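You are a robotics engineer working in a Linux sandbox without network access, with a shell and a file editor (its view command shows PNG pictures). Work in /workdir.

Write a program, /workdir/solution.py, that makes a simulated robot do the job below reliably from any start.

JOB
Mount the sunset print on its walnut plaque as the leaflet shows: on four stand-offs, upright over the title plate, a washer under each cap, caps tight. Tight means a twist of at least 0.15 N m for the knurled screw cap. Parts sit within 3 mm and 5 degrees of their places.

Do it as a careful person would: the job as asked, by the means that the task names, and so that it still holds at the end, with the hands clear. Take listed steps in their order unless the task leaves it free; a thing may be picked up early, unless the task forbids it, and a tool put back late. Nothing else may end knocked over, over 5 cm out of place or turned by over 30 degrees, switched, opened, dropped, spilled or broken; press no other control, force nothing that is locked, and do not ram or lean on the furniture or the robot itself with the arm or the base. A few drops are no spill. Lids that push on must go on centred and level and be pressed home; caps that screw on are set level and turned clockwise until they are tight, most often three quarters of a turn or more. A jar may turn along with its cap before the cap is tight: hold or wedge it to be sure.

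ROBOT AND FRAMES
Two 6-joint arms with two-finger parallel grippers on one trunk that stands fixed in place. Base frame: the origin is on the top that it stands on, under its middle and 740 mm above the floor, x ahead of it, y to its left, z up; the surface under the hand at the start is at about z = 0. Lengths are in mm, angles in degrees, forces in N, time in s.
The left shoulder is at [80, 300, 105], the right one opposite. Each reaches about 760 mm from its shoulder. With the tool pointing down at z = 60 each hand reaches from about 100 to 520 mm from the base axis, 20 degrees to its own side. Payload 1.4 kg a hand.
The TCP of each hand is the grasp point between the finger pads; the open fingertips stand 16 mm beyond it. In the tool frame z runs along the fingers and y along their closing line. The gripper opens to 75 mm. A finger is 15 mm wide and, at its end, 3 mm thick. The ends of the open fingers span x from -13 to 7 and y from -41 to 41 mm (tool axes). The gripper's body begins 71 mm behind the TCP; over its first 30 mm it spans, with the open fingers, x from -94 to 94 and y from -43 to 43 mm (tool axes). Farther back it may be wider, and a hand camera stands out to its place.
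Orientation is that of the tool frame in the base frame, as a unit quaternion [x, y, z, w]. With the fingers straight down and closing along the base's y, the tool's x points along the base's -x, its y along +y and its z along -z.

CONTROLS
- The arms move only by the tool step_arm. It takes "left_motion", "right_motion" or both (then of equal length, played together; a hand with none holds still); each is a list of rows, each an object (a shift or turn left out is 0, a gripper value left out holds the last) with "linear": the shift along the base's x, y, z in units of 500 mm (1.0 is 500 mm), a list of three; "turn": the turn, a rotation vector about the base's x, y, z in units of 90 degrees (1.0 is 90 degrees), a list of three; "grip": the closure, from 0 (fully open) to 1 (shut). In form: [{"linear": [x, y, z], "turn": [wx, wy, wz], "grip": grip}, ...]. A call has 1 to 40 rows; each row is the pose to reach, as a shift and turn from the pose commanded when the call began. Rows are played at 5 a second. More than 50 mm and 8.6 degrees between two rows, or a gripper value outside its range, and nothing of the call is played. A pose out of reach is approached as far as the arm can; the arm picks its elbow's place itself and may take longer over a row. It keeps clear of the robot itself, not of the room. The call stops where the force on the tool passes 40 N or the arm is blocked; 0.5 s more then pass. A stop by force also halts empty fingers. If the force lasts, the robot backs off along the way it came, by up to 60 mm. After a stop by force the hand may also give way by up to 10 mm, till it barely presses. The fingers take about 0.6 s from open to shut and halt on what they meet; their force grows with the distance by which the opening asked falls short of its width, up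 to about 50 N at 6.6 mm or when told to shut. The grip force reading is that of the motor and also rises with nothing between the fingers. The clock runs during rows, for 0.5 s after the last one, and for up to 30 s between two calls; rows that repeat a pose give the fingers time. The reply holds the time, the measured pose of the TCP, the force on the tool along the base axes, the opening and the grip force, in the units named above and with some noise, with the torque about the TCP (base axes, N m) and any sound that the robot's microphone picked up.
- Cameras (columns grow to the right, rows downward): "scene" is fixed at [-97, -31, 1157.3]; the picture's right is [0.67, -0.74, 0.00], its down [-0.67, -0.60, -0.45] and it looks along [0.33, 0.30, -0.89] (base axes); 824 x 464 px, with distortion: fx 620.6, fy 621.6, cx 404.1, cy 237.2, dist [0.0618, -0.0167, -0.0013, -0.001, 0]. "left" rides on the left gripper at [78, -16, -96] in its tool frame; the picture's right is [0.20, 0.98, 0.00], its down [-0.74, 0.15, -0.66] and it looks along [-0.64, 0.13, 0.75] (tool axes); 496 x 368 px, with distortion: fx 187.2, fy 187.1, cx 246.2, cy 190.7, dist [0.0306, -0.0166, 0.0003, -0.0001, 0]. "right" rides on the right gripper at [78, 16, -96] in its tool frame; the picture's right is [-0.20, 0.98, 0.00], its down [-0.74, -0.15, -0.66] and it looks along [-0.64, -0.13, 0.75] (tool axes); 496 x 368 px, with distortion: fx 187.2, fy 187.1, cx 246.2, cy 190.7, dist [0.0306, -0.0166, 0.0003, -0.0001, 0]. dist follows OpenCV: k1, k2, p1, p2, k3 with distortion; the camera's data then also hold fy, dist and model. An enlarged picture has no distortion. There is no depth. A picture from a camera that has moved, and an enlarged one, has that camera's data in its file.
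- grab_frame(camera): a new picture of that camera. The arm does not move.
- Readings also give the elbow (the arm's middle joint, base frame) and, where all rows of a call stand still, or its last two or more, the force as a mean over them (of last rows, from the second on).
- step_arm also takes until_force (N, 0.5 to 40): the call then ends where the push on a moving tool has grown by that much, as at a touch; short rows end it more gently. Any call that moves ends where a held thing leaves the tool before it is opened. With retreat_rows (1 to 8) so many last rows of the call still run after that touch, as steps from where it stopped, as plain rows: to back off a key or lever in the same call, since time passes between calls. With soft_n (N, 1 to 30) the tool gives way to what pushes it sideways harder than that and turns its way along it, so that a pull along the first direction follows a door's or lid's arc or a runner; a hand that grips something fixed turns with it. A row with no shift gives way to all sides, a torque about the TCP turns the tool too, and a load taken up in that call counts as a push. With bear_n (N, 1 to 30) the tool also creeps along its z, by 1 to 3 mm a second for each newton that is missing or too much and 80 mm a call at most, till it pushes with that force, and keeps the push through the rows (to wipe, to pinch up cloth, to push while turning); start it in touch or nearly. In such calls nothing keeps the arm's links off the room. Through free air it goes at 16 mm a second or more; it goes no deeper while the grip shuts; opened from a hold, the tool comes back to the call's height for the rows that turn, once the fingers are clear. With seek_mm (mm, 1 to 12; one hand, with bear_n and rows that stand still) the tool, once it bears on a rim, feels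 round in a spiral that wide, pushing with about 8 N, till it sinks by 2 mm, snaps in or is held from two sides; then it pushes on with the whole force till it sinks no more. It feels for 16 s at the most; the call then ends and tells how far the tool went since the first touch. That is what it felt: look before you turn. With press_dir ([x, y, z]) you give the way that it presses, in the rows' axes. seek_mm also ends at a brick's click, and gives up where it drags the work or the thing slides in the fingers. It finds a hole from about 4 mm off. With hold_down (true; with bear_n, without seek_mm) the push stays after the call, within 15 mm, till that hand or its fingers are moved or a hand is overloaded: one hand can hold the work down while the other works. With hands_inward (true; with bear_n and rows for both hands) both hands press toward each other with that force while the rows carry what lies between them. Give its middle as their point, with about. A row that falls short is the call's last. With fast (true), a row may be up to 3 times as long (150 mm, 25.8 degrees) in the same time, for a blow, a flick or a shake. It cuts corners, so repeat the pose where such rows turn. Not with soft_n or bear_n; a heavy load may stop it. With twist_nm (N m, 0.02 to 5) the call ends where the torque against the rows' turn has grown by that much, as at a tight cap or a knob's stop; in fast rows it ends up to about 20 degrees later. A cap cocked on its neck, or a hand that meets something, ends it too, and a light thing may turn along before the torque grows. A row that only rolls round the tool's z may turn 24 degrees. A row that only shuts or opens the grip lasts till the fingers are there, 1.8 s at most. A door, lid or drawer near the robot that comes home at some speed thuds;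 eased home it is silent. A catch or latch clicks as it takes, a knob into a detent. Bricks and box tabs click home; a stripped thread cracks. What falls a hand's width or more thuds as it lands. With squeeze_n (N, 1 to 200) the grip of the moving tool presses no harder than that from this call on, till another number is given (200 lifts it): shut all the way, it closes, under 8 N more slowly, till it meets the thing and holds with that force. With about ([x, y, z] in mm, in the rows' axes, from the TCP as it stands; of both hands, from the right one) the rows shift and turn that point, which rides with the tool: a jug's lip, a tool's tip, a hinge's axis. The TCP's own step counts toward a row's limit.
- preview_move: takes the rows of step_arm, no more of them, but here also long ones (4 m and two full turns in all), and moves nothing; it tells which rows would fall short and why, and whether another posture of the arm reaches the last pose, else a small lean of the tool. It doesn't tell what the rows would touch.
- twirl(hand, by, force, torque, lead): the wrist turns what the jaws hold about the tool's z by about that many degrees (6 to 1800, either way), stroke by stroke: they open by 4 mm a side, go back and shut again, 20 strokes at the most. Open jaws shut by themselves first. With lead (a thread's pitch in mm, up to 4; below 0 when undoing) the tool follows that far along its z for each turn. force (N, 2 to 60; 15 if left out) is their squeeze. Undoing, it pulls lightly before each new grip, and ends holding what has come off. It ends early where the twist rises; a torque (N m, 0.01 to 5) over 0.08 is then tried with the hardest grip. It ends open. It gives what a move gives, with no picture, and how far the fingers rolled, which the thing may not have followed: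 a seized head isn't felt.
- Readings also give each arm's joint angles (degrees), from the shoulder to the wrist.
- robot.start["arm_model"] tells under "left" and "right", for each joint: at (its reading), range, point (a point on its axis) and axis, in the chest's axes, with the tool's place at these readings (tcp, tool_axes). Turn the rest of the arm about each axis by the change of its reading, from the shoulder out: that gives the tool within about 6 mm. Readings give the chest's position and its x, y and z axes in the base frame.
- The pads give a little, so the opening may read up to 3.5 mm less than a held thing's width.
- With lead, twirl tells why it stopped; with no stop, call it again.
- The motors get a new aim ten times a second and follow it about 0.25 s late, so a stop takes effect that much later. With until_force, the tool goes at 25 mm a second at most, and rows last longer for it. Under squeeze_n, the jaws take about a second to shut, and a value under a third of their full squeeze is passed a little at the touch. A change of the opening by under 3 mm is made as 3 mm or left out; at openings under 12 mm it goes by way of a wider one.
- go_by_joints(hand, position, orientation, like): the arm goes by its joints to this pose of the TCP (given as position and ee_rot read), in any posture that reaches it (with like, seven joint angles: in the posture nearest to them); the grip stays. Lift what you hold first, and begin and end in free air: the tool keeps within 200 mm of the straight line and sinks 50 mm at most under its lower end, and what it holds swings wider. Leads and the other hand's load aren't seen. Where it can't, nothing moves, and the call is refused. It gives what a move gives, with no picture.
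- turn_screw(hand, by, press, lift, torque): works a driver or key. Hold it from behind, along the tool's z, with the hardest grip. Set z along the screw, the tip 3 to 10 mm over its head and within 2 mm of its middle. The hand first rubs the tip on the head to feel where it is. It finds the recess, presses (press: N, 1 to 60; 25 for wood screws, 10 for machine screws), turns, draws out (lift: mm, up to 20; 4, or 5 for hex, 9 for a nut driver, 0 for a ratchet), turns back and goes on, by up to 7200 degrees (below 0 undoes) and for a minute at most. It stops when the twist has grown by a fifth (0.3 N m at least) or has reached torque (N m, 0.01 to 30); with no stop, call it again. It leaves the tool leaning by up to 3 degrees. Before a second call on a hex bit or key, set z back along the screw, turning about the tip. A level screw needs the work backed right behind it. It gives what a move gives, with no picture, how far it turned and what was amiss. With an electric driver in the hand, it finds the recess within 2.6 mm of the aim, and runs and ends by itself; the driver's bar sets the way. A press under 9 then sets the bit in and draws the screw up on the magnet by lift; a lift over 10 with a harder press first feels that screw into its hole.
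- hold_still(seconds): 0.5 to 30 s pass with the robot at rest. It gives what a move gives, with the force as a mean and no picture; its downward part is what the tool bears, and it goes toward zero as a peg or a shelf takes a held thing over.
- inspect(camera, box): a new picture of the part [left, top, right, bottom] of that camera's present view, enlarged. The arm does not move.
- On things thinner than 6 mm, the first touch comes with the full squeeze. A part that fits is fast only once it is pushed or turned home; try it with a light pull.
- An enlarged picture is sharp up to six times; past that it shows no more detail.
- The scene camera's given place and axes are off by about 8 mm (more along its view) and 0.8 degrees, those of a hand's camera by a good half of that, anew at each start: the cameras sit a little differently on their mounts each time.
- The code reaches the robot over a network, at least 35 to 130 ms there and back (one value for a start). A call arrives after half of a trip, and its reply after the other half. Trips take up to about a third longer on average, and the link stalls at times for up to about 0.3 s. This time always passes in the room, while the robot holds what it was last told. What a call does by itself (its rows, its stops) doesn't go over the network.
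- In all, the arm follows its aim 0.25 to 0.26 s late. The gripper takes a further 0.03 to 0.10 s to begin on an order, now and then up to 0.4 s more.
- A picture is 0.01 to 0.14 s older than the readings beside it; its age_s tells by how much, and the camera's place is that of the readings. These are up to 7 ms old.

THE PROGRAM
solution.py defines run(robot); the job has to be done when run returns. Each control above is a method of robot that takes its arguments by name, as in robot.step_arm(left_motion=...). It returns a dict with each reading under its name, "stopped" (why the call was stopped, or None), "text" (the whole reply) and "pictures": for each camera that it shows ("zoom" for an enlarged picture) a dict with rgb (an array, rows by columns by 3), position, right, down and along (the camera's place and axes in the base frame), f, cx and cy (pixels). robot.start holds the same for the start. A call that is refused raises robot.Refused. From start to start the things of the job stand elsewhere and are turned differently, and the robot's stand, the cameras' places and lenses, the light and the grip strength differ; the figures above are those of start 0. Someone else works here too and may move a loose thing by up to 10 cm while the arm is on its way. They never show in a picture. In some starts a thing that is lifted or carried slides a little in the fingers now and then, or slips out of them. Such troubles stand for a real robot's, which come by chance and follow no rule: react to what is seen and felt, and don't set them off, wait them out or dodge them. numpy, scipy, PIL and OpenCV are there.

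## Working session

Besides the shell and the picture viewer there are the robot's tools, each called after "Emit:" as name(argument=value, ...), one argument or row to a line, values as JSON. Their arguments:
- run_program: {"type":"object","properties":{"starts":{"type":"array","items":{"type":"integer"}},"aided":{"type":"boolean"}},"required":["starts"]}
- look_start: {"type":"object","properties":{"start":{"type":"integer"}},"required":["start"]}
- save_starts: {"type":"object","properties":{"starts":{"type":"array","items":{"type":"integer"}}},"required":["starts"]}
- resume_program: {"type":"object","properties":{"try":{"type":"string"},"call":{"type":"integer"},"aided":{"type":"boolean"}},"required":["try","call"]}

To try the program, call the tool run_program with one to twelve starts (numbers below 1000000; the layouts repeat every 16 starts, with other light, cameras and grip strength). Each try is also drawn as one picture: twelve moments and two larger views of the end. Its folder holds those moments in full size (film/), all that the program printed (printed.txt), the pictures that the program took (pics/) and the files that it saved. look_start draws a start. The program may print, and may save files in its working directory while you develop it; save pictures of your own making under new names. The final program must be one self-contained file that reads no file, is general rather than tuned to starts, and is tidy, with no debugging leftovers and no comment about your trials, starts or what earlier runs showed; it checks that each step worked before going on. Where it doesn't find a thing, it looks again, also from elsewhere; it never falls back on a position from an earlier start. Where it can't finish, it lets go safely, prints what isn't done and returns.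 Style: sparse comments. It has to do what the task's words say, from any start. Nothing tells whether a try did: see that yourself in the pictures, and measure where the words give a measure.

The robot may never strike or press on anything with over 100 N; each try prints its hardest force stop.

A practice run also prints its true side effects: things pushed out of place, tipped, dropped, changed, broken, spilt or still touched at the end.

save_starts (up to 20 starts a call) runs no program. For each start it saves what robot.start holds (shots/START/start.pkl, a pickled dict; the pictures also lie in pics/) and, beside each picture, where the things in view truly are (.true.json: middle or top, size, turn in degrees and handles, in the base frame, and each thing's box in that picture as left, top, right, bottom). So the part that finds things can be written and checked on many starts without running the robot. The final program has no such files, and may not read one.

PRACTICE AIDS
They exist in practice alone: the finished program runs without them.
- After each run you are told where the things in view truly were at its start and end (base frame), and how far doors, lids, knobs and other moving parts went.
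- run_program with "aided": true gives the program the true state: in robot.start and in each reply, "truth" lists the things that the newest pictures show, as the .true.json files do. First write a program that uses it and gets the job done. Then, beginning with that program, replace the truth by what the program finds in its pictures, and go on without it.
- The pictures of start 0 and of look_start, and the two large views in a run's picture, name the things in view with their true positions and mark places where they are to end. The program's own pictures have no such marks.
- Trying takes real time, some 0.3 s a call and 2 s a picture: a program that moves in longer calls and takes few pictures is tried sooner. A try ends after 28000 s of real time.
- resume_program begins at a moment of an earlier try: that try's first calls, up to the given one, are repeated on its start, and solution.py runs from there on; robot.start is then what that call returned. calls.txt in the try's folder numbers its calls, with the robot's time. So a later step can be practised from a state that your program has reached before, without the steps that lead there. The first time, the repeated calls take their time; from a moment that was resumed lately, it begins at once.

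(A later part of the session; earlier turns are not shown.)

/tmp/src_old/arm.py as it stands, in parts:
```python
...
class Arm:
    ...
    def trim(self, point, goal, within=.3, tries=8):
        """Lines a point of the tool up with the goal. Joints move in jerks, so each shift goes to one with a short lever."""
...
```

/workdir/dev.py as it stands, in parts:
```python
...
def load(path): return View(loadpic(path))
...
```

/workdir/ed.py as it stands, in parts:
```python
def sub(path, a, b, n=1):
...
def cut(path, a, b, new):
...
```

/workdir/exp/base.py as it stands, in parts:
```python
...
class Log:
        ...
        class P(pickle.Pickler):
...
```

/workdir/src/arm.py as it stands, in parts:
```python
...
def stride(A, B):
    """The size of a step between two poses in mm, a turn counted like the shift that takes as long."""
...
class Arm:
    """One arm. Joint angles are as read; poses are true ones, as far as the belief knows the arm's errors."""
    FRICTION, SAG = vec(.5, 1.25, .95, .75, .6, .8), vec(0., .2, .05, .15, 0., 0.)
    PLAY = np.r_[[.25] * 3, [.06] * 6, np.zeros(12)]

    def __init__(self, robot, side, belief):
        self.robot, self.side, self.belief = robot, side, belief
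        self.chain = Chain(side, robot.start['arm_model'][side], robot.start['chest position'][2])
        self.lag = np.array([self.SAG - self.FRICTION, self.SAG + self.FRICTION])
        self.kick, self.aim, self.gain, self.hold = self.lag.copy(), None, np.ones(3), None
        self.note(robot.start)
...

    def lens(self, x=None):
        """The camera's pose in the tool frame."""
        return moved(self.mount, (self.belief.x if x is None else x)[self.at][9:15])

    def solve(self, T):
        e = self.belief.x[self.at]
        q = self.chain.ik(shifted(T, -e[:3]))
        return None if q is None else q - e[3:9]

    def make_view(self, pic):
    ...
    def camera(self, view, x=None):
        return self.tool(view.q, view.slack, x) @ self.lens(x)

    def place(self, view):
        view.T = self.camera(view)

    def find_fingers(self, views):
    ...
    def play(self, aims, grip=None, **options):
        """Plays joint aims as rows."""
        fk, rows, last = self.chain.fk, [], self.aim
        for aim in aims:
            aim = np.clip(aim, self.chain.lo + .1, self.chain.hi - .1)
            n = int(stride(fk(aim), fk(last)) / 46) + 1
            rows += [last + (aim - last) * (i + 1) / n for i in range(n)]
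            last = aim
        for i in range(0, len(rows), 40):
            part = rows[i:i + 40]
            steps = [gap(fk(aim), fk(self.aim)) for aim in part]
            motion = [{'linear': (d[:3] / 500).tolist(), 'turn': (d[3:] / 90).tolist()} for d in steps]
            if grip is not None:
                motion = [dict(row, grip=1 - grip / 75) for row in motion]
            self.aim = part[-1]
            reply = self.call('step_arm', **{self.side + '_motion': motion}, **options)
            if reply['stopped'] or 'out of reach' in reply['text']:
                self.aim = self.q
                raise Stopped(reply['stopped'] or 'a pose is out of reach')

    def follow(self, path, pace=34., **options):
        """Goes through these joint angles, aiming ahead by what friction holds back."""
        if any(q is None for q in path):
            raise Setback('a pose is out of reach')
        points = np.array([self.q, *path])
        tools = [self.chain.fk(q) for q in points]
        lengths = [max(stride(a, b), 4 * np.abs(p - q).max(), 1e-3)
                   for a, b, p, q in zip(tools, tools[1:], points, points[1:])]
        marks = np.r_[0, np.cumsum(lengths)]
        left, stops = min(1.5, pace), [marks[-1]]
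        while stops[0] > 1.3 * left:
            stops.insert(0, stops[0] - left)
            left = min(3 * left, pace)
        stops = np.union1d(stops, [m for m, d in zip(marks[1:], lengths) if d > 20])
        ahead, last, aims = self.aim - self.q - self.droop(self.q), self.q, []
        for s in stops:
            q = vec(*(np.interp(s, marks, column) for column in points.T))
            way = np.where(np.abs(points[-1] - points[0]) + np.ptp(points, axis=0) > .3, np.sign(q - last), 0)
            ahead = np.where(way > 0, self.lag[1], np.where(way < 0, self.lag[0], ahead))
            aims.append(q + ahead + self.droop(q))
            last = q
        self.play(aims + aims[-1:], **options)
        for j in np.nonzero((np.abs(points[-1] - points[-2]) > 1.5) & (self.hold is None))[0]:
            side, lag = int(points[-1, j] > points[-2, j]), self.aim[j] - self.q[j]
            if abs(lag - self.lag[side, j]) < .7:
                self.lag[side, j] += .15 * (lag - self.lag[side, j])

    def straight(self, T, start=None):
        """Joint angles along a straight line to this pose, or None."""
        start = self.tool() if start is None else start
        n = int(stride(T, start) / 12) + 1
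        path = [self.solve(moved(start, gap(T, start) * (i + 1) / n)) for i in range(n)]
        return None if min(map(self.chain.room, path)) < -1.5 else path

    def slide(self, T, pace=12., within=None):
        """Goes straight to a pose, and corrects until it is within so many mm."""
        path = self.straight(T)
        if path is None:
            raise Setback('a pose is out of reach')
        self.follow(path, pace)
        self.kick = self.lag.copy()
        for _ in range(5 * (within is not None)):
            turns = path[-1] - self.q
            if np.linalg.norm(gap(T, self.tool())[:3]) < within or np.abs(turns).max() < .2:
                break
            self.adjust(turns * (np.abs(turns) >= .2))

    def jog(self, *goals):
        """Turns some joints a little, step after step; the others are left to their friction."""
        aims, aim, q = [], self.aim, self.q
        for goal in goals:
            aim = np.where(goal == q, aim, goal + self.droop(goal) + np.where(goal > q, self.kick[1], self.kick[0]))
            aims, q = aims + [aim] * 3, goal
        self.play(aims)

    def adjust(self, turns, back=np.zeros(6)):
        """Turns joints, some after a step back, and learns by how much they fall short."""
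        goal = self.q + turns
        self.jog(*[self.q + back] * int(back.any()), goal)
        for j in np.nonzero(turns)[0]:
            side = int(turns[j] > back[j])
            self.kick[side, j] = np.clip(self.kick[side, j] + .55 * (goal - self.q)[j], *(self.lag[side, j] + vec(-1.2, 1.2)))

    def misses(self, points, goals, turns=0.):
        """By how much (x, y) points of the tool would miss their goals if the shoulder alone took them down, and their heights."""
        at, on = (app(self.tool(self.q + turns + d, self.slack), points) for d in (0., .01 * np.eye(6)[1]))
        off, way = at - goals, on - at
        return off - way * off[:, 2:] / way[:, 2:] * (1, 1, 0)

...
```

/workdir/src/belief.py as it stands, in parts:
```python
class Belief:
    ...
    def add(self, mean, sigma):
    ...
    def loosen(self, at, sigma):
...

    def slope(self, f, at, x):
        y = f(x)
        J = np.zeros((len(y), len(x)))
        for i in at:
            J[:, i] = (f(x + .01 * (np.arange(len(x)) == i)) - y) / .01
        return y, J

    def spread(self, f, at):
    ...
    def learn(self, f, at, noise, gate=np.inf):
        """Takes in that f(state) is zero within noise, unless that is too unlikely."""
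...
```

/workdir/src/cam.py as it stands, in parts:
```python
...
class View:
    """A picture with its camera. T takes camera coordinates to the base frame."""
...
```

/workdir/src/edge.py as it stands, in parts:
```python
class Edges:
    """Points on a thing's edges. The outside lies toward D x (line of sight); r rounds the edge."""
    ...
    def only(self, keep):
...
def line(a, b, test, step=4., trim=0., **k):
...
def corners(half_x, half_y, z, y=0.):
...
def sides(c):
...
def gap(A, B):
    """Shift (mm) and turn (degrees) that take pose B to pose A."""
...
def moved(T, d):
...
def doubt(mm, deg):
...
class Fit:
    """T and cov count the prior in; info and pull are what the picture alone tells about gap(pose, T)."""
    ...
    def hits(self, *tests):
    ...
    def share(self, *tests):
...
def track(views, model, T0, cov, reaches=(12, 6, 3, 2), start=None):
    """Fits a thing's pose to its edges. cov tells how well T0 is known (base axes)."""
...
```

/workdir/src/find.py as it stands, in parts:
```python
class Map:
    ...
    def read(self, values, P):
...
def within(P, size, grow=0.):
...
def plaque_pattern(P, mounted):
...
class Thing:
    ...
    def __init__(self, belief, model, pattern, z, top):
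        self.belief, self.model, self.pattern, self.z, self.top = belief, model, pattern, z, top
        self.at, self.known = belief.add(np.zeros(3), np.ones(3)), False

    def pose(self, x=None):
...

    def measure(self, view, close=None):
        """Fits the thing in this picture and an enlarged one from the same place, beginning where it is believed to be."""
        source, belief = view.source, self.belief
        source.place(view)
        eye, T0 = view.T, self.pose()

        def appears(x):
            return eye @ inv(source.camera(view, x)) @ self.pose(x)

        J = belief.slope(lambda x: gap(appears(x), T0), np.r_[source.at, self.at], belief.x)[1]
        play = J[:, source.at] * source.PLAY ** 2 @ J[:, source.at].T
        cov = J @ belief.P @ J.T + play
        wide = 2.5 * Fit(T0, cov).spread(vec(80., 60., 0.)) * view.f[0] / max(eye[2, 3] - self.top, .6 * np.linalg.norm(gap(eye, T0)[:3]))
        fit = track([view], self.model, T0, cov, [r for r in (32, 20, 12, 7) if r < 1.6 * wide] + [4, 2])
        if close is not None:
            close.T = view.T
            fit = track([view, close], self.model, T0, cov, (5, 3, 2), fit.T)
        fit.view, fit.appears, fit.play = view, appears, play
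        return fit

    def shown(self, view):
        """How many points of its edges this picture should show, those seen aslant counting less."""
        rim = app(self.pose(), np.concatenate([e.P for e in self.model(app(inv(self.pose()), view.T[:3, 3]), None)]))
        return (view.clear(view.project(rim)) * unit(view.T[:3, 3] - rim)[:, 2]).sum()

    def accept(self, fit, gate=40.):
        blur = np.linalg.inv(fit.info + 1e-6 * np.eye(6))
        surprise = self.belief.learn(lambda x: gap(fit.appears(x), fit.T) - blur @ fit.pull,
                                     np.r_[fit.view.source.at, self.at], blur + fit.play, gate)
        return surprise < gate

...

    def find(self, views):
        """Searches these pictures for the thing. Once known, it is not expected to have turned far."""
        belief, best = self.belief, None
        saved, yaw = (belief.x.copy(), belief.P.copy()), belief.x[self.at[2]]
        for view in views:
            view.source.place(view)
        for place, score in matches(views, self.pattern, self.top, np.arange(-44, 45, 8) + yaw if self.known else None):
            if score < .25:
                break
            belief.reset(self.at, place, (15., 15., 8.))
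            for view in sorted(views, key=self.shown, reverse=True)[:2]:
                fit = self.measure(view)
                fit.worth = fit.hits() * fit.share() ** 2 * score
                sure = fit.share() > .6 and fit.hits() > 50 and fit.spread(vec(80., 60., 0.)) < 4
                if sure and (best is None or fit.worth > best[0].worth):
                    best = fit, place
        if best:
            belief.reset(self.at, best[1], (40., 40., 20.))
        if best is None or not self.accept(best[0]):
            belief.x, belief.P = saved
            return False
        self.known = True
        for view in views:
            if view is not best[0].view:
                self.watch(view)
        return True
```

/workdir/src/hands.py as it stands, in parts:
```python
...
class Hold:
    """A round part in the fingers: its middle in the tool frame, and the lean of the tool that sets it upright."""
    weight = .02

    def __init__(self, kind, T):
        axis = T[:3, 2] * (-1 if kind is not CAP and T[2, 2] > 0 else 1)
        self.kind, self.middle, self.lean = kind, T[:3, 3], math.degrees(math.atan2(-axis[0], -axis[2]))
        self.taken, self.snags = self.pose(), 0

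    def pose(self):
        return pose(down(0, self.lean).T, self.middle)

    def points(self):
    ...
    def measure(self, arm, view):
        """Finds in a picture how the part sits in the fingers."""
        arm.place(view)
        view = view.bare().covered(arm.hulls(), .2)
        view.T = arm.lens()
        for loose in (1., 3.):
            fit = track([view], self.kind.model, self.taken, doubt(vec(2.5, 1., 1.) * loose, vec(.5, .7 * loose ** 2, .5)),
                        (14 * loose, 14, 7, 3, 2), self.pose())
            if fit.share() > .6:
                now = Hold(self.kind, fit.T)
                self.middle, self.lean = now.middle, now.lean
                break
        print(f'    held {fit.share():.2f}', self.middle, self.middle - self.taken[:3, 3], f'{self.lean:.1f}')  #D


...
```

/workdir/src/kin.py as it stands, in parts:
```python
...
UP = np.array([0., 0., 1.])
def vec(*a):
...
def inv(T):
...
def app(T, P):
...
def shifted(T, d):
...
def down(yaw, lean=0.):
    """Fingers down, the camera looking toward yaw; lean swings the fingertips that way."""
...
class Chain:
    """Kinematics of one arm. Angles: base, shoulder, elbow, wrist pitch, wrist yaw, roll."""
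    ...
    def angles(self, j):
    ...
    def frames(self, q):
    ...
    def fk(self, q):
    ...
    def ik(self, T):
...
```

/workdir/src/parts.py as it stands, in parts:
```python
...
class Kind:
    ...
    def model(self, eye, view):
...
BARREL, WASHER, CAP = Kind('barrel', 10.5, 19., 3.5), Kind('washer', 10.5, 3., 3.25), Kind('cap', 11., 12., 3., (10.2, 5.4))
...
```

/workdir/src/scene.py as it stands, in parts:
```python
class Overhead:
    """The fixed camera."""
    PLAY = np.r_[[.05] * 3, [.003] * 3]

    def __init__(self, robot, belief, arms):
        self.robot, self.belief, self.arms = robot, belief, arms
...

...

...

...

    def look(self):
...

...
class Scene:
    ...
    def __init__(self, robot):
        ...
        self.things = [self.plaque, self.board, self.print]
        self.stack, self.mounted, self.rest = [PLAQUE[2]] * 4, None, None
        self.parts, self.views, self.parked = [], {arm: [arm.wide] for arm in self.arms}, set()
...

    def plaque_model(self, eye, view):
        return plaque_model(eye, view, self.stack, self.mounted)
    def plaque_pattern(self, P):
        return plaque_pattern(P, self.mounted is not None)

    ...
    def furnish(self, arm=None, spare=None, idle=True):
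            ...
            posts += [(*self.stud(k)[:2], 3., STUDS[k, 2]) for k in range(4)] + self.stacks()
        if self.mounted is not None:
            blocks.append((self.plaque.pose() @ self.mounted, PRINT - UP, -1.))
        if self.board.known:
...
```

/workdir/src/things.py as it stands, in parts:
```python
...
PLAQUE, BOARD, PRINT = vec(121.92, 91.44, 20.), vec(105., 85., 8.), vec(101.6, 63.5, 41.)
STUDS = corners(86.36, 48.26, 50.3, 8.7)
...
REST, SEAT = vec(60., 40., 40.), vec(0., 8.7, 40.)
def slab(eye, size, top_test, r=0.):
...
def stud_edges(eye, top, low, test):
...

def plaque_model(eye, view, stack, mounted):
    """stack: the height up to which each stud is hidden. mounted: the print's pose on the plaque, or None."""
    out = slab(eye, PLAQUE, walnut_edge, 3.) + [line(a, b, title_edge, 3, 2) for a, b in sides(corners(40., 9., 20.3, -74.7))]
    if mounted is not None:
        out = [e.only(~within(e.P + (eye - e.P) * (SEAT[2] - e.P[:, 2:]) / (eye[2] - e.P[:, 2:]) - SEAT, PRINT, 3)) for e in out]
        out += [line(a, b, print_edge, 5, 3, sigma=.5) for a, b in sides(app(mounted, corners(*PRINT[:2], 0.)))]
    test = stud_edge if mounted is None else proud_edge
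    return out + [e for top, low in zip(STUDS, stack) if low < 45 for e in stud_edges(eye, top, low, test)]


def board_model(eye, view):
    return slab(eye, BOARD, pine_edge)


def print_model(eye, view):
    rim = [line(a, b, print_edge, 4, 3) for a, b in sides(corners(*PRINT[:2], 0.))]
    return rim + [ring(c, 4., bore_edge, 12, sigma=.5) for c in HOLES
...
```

```bash
cd /workdir && cat > lagfit.py <<'E'
exec(open('dev.py').read())
def grav(ch,q):
    def h(q):
        F=ch.frames(q);return .9*F[2][2,3]+.75*F[3][2,3]+1.*app(F[6],(-30,0,-105))[2]
    return np.array([(h(q+d*.1)-h(q))*10 for d in np.eye(6)])*180/np.pi*9.81e-3
def samples(d):
  L=pickle.load(open(d+'/log.pkl','rb'));st=L[0]['out'];out=[]
  for side in('left','right'):
    ch=Chain(side,st['arm_model'][side],105.);q=ch.angles(st[side+'_joint angles']);cmd=ch.fk(q)
    for i,e in enumerate(L):
      if e['name']=='step_arm' and e['out'] and side+'_motion' in e['args']:
        R=e['args'][side+'_motion'];o=e['out'];q0=q;q=ch.angles(o[side+'_joint angles'])
        A=[ch.ik(moved(cmd,np.r_[vec(*w['linear'])*500,vec(*w['turn'])*90])) for w in R]
        w=R[-1];cmd=moved(cmd,np.r_[vec(*w['linear'])*500,vec(*w['turn'])*90])
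        if o['stopped']: cmd=ch.fk(q);continue
        if any(a is None for a in A) or len(R)>=40: continue
        A=np.array(A);g=grav(ch,q)
        for j in range(6):
            dd=np.diff(np.r_[q0[j],A[:,j]]);s=np.sign(q[j]-q0[j])
            if abs(q[j]-q0[j])>1.2 and (dd[1:]*s>-.02).all() and o[side+'_position'][2]>25 and not(.1<o[side+'_width']<3) and 'twist_nm' not in e['args'] and abs(q[4])<55:
                out.append((j,s,A[-1,j]-q[j],g[j],abs(q[j]-q0[j]),len(R)))
  return np.array(out)
if __name__=='__main__':
  for d in sys.argv[1:]:
    S=samples(d);print(d)
    for j in range(6):
        s=S[S[:,0]==j];X=np.c_[s[:,1],s[:,1]*abs(s[:,3]),1+0*s[:,1],s[:,3]]
        if j==0:X=X[:,[0,2]]
        c=np.linalg.lstsq(X,s[:,2],rcond=None)[0];c0=np.linalg.lstsq(np.c_[s[:,1],1+0*s[:,1]],s[:,2],rcond=None)[0]
        print(j,len(s),c,f'rms {np.std(s[:,2]-X@c):.2f}',c0,f'{np.std(s[:,2]-np.c_[s[:,1],1+0*s[:,1]]@c0):.2f}','g',s[:,3].min().round(1),s[:,3].max().round(1))
E
python3 lagfit.py runs/020_start0 runs/019_start13 runs/019_start14 runs/012_start9 runs/012_start11
```

```text
runs/020_start0
0 157 [0.45 0.08] rms 0.14 [0.45 0.08] 0.14 g 0.0 0.0
1 198 [0.18 0.17 0.09 0.06] rms 0.23 [ 0.93 -0.09] 0.34 g -9.4 -0.7
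2 244 [ 1.85 -0.22  0.53  0.19] rms 0.35 [ 0.92 -0.27] 0.35 g -4.4 -3.9
3 177 [ 0.66 -0.49  0.09  0.25] rms 0.35 [0.61 0.1 ] 0.35 g -0.2 0.3
4 72 [ 0.41  1.04  0.1  -0.44] rms 0.51 [0.6 0.1] 0.52 g -0.4 0.4
5 179 [ 0.76 -1.33  0.12 -0.18] rms 0.27 [0.75 0.12] 0.27 g -0.0 0.0
runs/019_start13
0 14 [ 0.47 -0.05] rms 0.11 [ 0.47 -0.05] 0.11 g 0.0 0.0
1 12 [-1.61  0.36 -1.89 -0.18] rms 0.65 [ 1.13 -0.16] 0.88 g -10.0 -2.9
2 11 [-3.03  0.89 -0.28 -0.08] rms 0.46 [ 0.81 -0.07] 0.51 g -4.9 -4.0
3 10 [ 0.07  0.91 -0.12  0.22] rms 0.47 [ 0.62 -0.19] 0.60 g -1.1 0.3
4 6 [ 1.72 -5.72 -0.07  3.31] rms 0.08 [0.85 0.  ] 0.21 g -0.4 0.4
5 10 [ 0.19  9.75  0.12 -4.49] rms 0.63 [0.37 0.17] 0.67 g -0.0 0.1
runs/019_start14
0 15 [ 0.48 -0.01] rms 0.12 [ 0.48 -0.01] 0.12 g 0.0 0.0
1 11 [ 1.64 -0.1   0.8   0.13] rms 0.50 [1.03 0.06] 0.50 g -6.4 -2.9
2 13 [ 1.2  -0.16  0.56  0.06] rms 0.44 [0.53 0.31] 0.44 g -4.5 -3.5
3 7 [ 0.41  0.4  -0.23  0.6 ] rms 0.28 [ 0.73 -0.56] 0.52 g -1.2 0.2
4 8 [ 1.   -1.35 -0.01  1.38] rms 0.14 [0.86 0.05] 0.20 g -0.4 0.4
5 11 [0.26 2.45 0.07 0.06] rms 0.48 [0.36 0.08] 0.50 g -0.1 0.0
runs/012_start9
0 24 [0.58 0.17] rms 0.67 [0.58 0.17] 0.67 g 0.0 0.0
1 21 [-0.25  0.23 -0.5  -0.06] rms 0.53 [1.36 0.19] 0.77 g -10.6 -2.4
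2 23 [-3.75  1.    1.26  0.28] rms 0.82 [ 0.56 -0.03] 0.85 g -5.0 -4.1
3 19 [ 2.14  0.46 -1.52  9.19] rms 4.64 [ 2.65 -1.93] 5.18 g -0.7 0.3
4 10 [ 0.45  1.32 -0.04 -0.32] rms 0.12 [ 0.66 -0.04] 0.17 g -0.4 0.4
5 18 [0.76 3.63 0.28 3.75] rms 0.87 [0.83 0.31] 0.88 g -0.0 0.1
runs/012_start11
0 24 [0.44 0.09] rms 0.38 [0.44 0.09] 0.38 g 0.0 0.0
1 17 [0.74 0.1  0.28 0.06] rms 0.17 [1.32 0.05] 0.30 g -9.8 -2.9
2 20 [-4.64  1.24  1.11  0.25] rms 0.37 [ 0.72 -0.01] 0.40 g -4.6 -4.1
3 18 [-0.23 10.72 -0.45  4.54] rms 2.37 [ 1.66 -0.71] 3.00 g -0.5 0.3
4 9 [-1.76 15.35 -0.32 -8.01] rms 0.66 [0.51 0.11] 1.04 g -0.4 0.4
5 18 [0.69 1.6  0.08 2.33] rms 0.31 [0.71 0.07] 0.32 g -0.0 0.0
```

```bash
cd /workdir && cp -r src src_020
python3 - <<'E'
from ed import *
sub('src/belief.py','''    def slope(''','''    def fade(self, at, kept, sigma):
        """Lets errors of size sigma give way to new ones."""
        self.x[at] *= kept
        self.P[at, :] *= kept
        self.P[:, at] *= kept
        self.loosen(at, sigma * math.sqrt(1 - kept ** 2))

    def slope(''')
a='src/arm.py'
cut(a,"    FRICTION, SAG =","    def lens(",'''    SOFT, FRICTION = vec(.7, .7, .7, 3., 3., 3.), vec(.45, .2, .2, .55, .55, .75)
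    LOCAL = np.r_[[1.2] * 3, [.3] * 3]

    def __init__(self, robot, side, belief):
        self.robot, self.side, self.belief = robot, side, belief
        self.chain = Chain(side, robot.start['arm_model'][side], robot.start['chest position'][2])
        self.trim, self.kick, self.gain, self.hold = np.zeros((2, 6)), np.zeros((2, 6)), np.ones(3), None
        # base shift, joint offsets, camera shift and turn, backlash, what remains near the present posture
        self.at = belief.add(np.r_[np.zeros(15), [.1] * 6, np.zeros(6)],
                             np.r_[[25.] * 3, 1., 1., 1., 4., 3., 3., [6.] * 3, [.5] * 3, [.05] * 6, self.LOCAL])
        self.aim = self.q = self.angles(robot.start)
        self.note(robot.start)
        home = self.chain.fk(self.q)
        self.mount = inv(home) @ View(robot.start['pictures'][side]).T
        belief.learn(lambda x: gap(self.tool(x=x), home)[:3], self.at, doubt(4., 0.)[:3, :3])
        self.wide = self.make_view(robot.start['pictures'][side])

    def angles(self, reply):
        """The joint angles, refined by the position, which is read more finely."""
        q = self.chain.angles(reply[self.side + '_joint angles'])
        p = self.chain.fk(q)[:3, 3]
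        J = np.stack([(self.chain.fk(q + d * 1e-3)[:3, 3] - p) * 1e3 for d in np.eye(6)], 1)
        return q + np.linalg.solve(J.T @ J + 9 * np.eye(6), J.T @ (reply[self.side + '_position'] - p))

    def note(self, reply):
        q = self.angles(reply)
        self.belief.fade(self.at[21:], .985 * self.near(q), self.LOCAL)
        self.q, self.width = q, reply[self.side + '_width']
        self.force, self.torque = vec(*reply[self.side + '_wrist_force']), vec(*reply[self.side + '_ft_torque'])
        low, high = self.lags(q)
        self.slack = np.clip(1.3 * (2 * (self.aim - q) - low - high) / (high - low), -1, 1)

    def near(self, q):
        return math.exp(-(np.abs(q - self.q).max() / 50) ** 2)

    def lags(self, q):
        """By how much the joints trail their aims on their ways down and up, from weight and friction."""
        F = np.array(self.chain.frames(q))
        axes = F[range(6), :3, (2, 1, 1, 1, 2, 0)]

        def torque(p, weight, joints=6):
            return weight / 1000 * np.cross(axes, p - F[:6, :3, 3])[:, 2] * (np.arange(6) < joints)

        own = torque(F[2, :3, 3], 8.8, 2) + torque(F[3, :3, 3], 7.4, 3) + torque(app(F[6], (-30., 0., -105.)), 9.8)
        load = torque(app(F[6], self.hold.held()[:3, 3]), self.hold.weight) if self.hold else 0.
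        friction = self.FRICTION + .25 * self.SOFT * np.abs(own + load)
        return self.SOFT * (load + .06 * own) + np.outer((-1, 1), friction) + self.trim

    def tool(self, q=None, slack=0., x=None, local=1.):
        e = (self.belief.x if x is None else x)[self.at]
        if q is None:
            q, slack = self.q, self.slack
        return moved(shifted(self.chain.fk(q + e[3:9] - e[15:21] * slack), e[:3]), local * e[21:])

''')
sub(a,"q = self.chain.ik(shifted(T, -e[:3]))","q = self.chain.ik(shifted(moved(T, -e[21:]), -e[:3]))")
sub(a,'''        return self.tool(view.q, view.slack, x) @ self.lens(x)
''','''        return self.tool(view.q, view.slack, x, self.near(view.q)) @ self.lens(x)

    def shake(self, view):
        """How far (mm, degrees) the camera may have been from there."""
        return self.LOCAL * math.sqrt(1.02 - self.near(view.q) ** 2)
''')
sub(a,"int(stride(fk(aim), fk(last)) / 46) + 1","int(stride(fk(aim), fk(last)) / (138 if options.get('fast') else 46)) + 1")
cut(a,"        ahead, last, aims =","    def straight(",'''        last, aims = self.q, []
        low, high = self.lags(last)
        side = (self.aim - last - low) / (high - low)
        for s in stops:
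            q = vec(*(np.interp(s, marks, column) for column in points.T))
            side = np.where((np.ptp(points, axis=0) > .15) & (q != last), q > last, np.clip(side, 0, 1))
            low, high = self.lags(q)
            aims.append(q + low + side * (high - low))
            last = q
        self.play(aims + aims[-1:], **options)
        for j in np.nonzero((np.abs(points[-1] - points[-2]) > 1.5) & (np.abs(self.q - last) < .7) & (self.hold is None))[0]:
            self.trim[int(side[j]), j] += .1 * (last - self.q)[j]

''')
sub(a,"self.kick = self.lag.copy()","self.kick = np.zeros((2, 6))")
cut(a,"    def jog(","    def misses(",'''    def jog(self, *goals):
        """Turns some joints a little, step after step; the others are left to their friction."""
        aims, q = [self.aim], self.q
        for goal in goals:
            low, high = self.lags(goal) + self.kick
            aim = np.where(goal == q, aims[-1], goal + np.where(goal > q, high, low))
            # with the wrist nearly folded, a sudden step would upset its other joints
            rows = 1 + int(np.abs(aim - aims[-1]).max() * min(6., abs(math.tan(math.radians(q[4])))) / 2)
            aims, q = [*aims, *np.linspace(aims[-1], aim, rows + 1)[1:], aim, aim], goal
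        self.play(aims[1:])

    def adjust(self, turns, back=np.zeros(6)):
        """Turns joints, some after a step back, and learns by how much they fall short."""
        goal = self.q + turns
        self.jog(*[self.q + back] * int(back.any()), goal)
        for j in np.nonzero(turns)[0]:
            side = int(turns[j] > back[j])
            self.kick[side, j] = np.clip(self.kick[side, j] + .45 * (goal - self.q)[j], -1, 1)

''')
f='src/find.py'
sub(f,"self.at, self.known = belief.add(np.zeros(3), np.ones(3)), False","self.uses = self.at = belief.add(np.zeros(3), np.ones(3))\n        self.known = False")
cut(f,"    def measure(self, view","    def shown(",'''    def measure(self, view, close=None, start=None):
        """Fits the thing in this picture and in an enlarged one from the same place."""
        source, belief = view.source, self.belief
        source.place(view)
        eye, T0, at = view.T, self.pose(), np.union1d(source.at, self.uses)

        def appears(x):
            return eye @ inv(source.camera(view, x)) @ self.pose(x)

        way = gap(T0, eye)[:3]
        swing = np.block([[np.eye(3), np.cross(np.eye(3), way).T * np.pi / 180], [np.zeros((3, 3)), np.eye(3)]])
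        play = swing * source.shake(view) ** 2 @ swing.T + np.pad(np.outer(way, way), (0, 3)) * .0015 ** 2
        cov = belief.spread(lambda x: gap(appears(x), T0), at) + play
        wide = 2.5 * Fit(T0, cov).spread(vec(80., 60., 0.)) * view.f[0] / max(eye[2, 3] - self.top, .6 * np.linalg.norm(way))
        fit = track([view], self.model, T0, cov, [r for r in (32, 20, 12, 7) if r < 1.6 * wide] + [4, 2], start)
        if close is not None:
            close.T = view.T
            fit = track([view, close], self.model, T0, cov, (5, 3, 2), fit.T)
        fit.view, fit.appears, fit.play, fit.at = view, appears, play, at
        return fit

''')
cut(f,"    def accept(","    def find(",'''    def accept(self, fit, share=.55):
        """Learns from a fit, unless it is poor or too far from what is believed."""
        if fit.hits() < 30 or fit.share() < share:
            return False
        blur = np.linalg.inv(fit.info + 1e-6 * np.eye(6))
        return self.belief.learn(lambda x: gap(fit.appears(x), fit.T) - blur @ fit.pull, fit.at, blur + fit.play, 40.) < 40.

    def watch(self, view, close=None):
        """Learns from this picture if it shows the thing. Gives the fit or None."""
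        fit = self.measure(view, close)
        return fit if self.accept(fit) else None

''')
s='src/scene.py'
sub(s,"    PLAY = np.r_[[.05] * 3, [.003] * 3]\n","")
sub(s,'''    def place(self, view):
        view.T = self.camera()
''','''    def shake(self, view):
        return np.r_[[.1] * 3, [.005] * 3]

    def place(self, view):
        view.T = self.camera()
''')
sub(s,"self.stack, self.mounted, self.rest = [PLAQUE[2]] * 4, None, None","self.stack, self.mounted, self.rest = [PLAQUE[2]] * 4, False, None")
sub(s,"plaque_pattern(P, self.mounted is not None)","plaque_pattern(P, self.mounted)")
sub(s,'''        if self.mounted is not None:
            blocks.append((self.plaque.pose() @ self.mounted, PRINT - UP, -1.))''','''        if self.mounted:
            blocks.append((self.plaque.pose() @ pose(p=SEAT), PRINT - UP, -1.))''')
t='src/things.py'
cut(t,"def plaque_model(","def board_model(",'''def plaque_model(eye, view, stack, mounted):
    """stack: the height up to which each stud is hidden. The print has too much play on the studs to count."""
    out = slab(eye, PLAQUE, walnut_edge, 3.) + [line(a, b, title_edge, 3, 2) for a, b in sides(corners(40., 9., 20.3, -74.7))]
    if mounted:
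        out = [e.only(~within(e.P + (eye - e.P) * (SEAT[2] - e.P[:, 2:]) / (eye[2] - e.P[:, 2:]) - SEAT, PRINT, 3)) for e in out]
    for top, z in zip(STUDS, stack):
        if z < 45:
            out += stud_edges(eye, top, z, proud_edge if mounted else stud_edge)
        for kind, middle in ((WASHER, 41.5), (CAP, 49.)):
            if z == middle + kind.height / 2:
                middle = vec(*top[:2], middle)
                out += [Edges(e.P + middle, e.D, e.test, e.r, .6) for e in kind.model(eye - middle, view) if e.test is not flank_edge]
    return out


''')
h='src/hands.py'
sub(h,'''    weight = .02

''','''
''')
sub(h,"self.taken, self.snags = self.pose(), 0","self.taken, self.snags, self.weight = self.held(), 0, .35 * (kind is not WASHER)")
sub(h,'''    def pose(self):
        return pose(down(0, self.lean).T''','''    def held(self):
        return pose(down(0, self.lean).T''')
sub(h,"app(self.pose(),","app(self.held(),",0)
sub(h,"(14 * loose, 14, 7, 3, 2), self.pose())","(14 * loose, 14, 7, 3, 2), self.held())")
E
grep -n "\.pose()" src/hands.py src/caps.py src/room.py | head -20; python3 show.py 020_start0 check 0:8 4
```

```text
src/hands.py:91:                    cost = .4 - .4 * math.cos(math.radians(yaw - heading(scene.plaque.pose()[:3, 3] - top)))
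src/hands.py:185:        middle = scene.plaque.pose()[:3, 3]
src/hands.py:230:        arm.robot.stash('sight', close, H=arm.hold.pose(), kind=self.kind.name, k=k, stack=list(scene.stack), mounted=scene.mounted, plaque=fit and fit.T)  #D
[(0, 55), (1, 83), (2, 112), (3, 143), (4, 421), (5, 443), (6, 475), (7, 500)]
```

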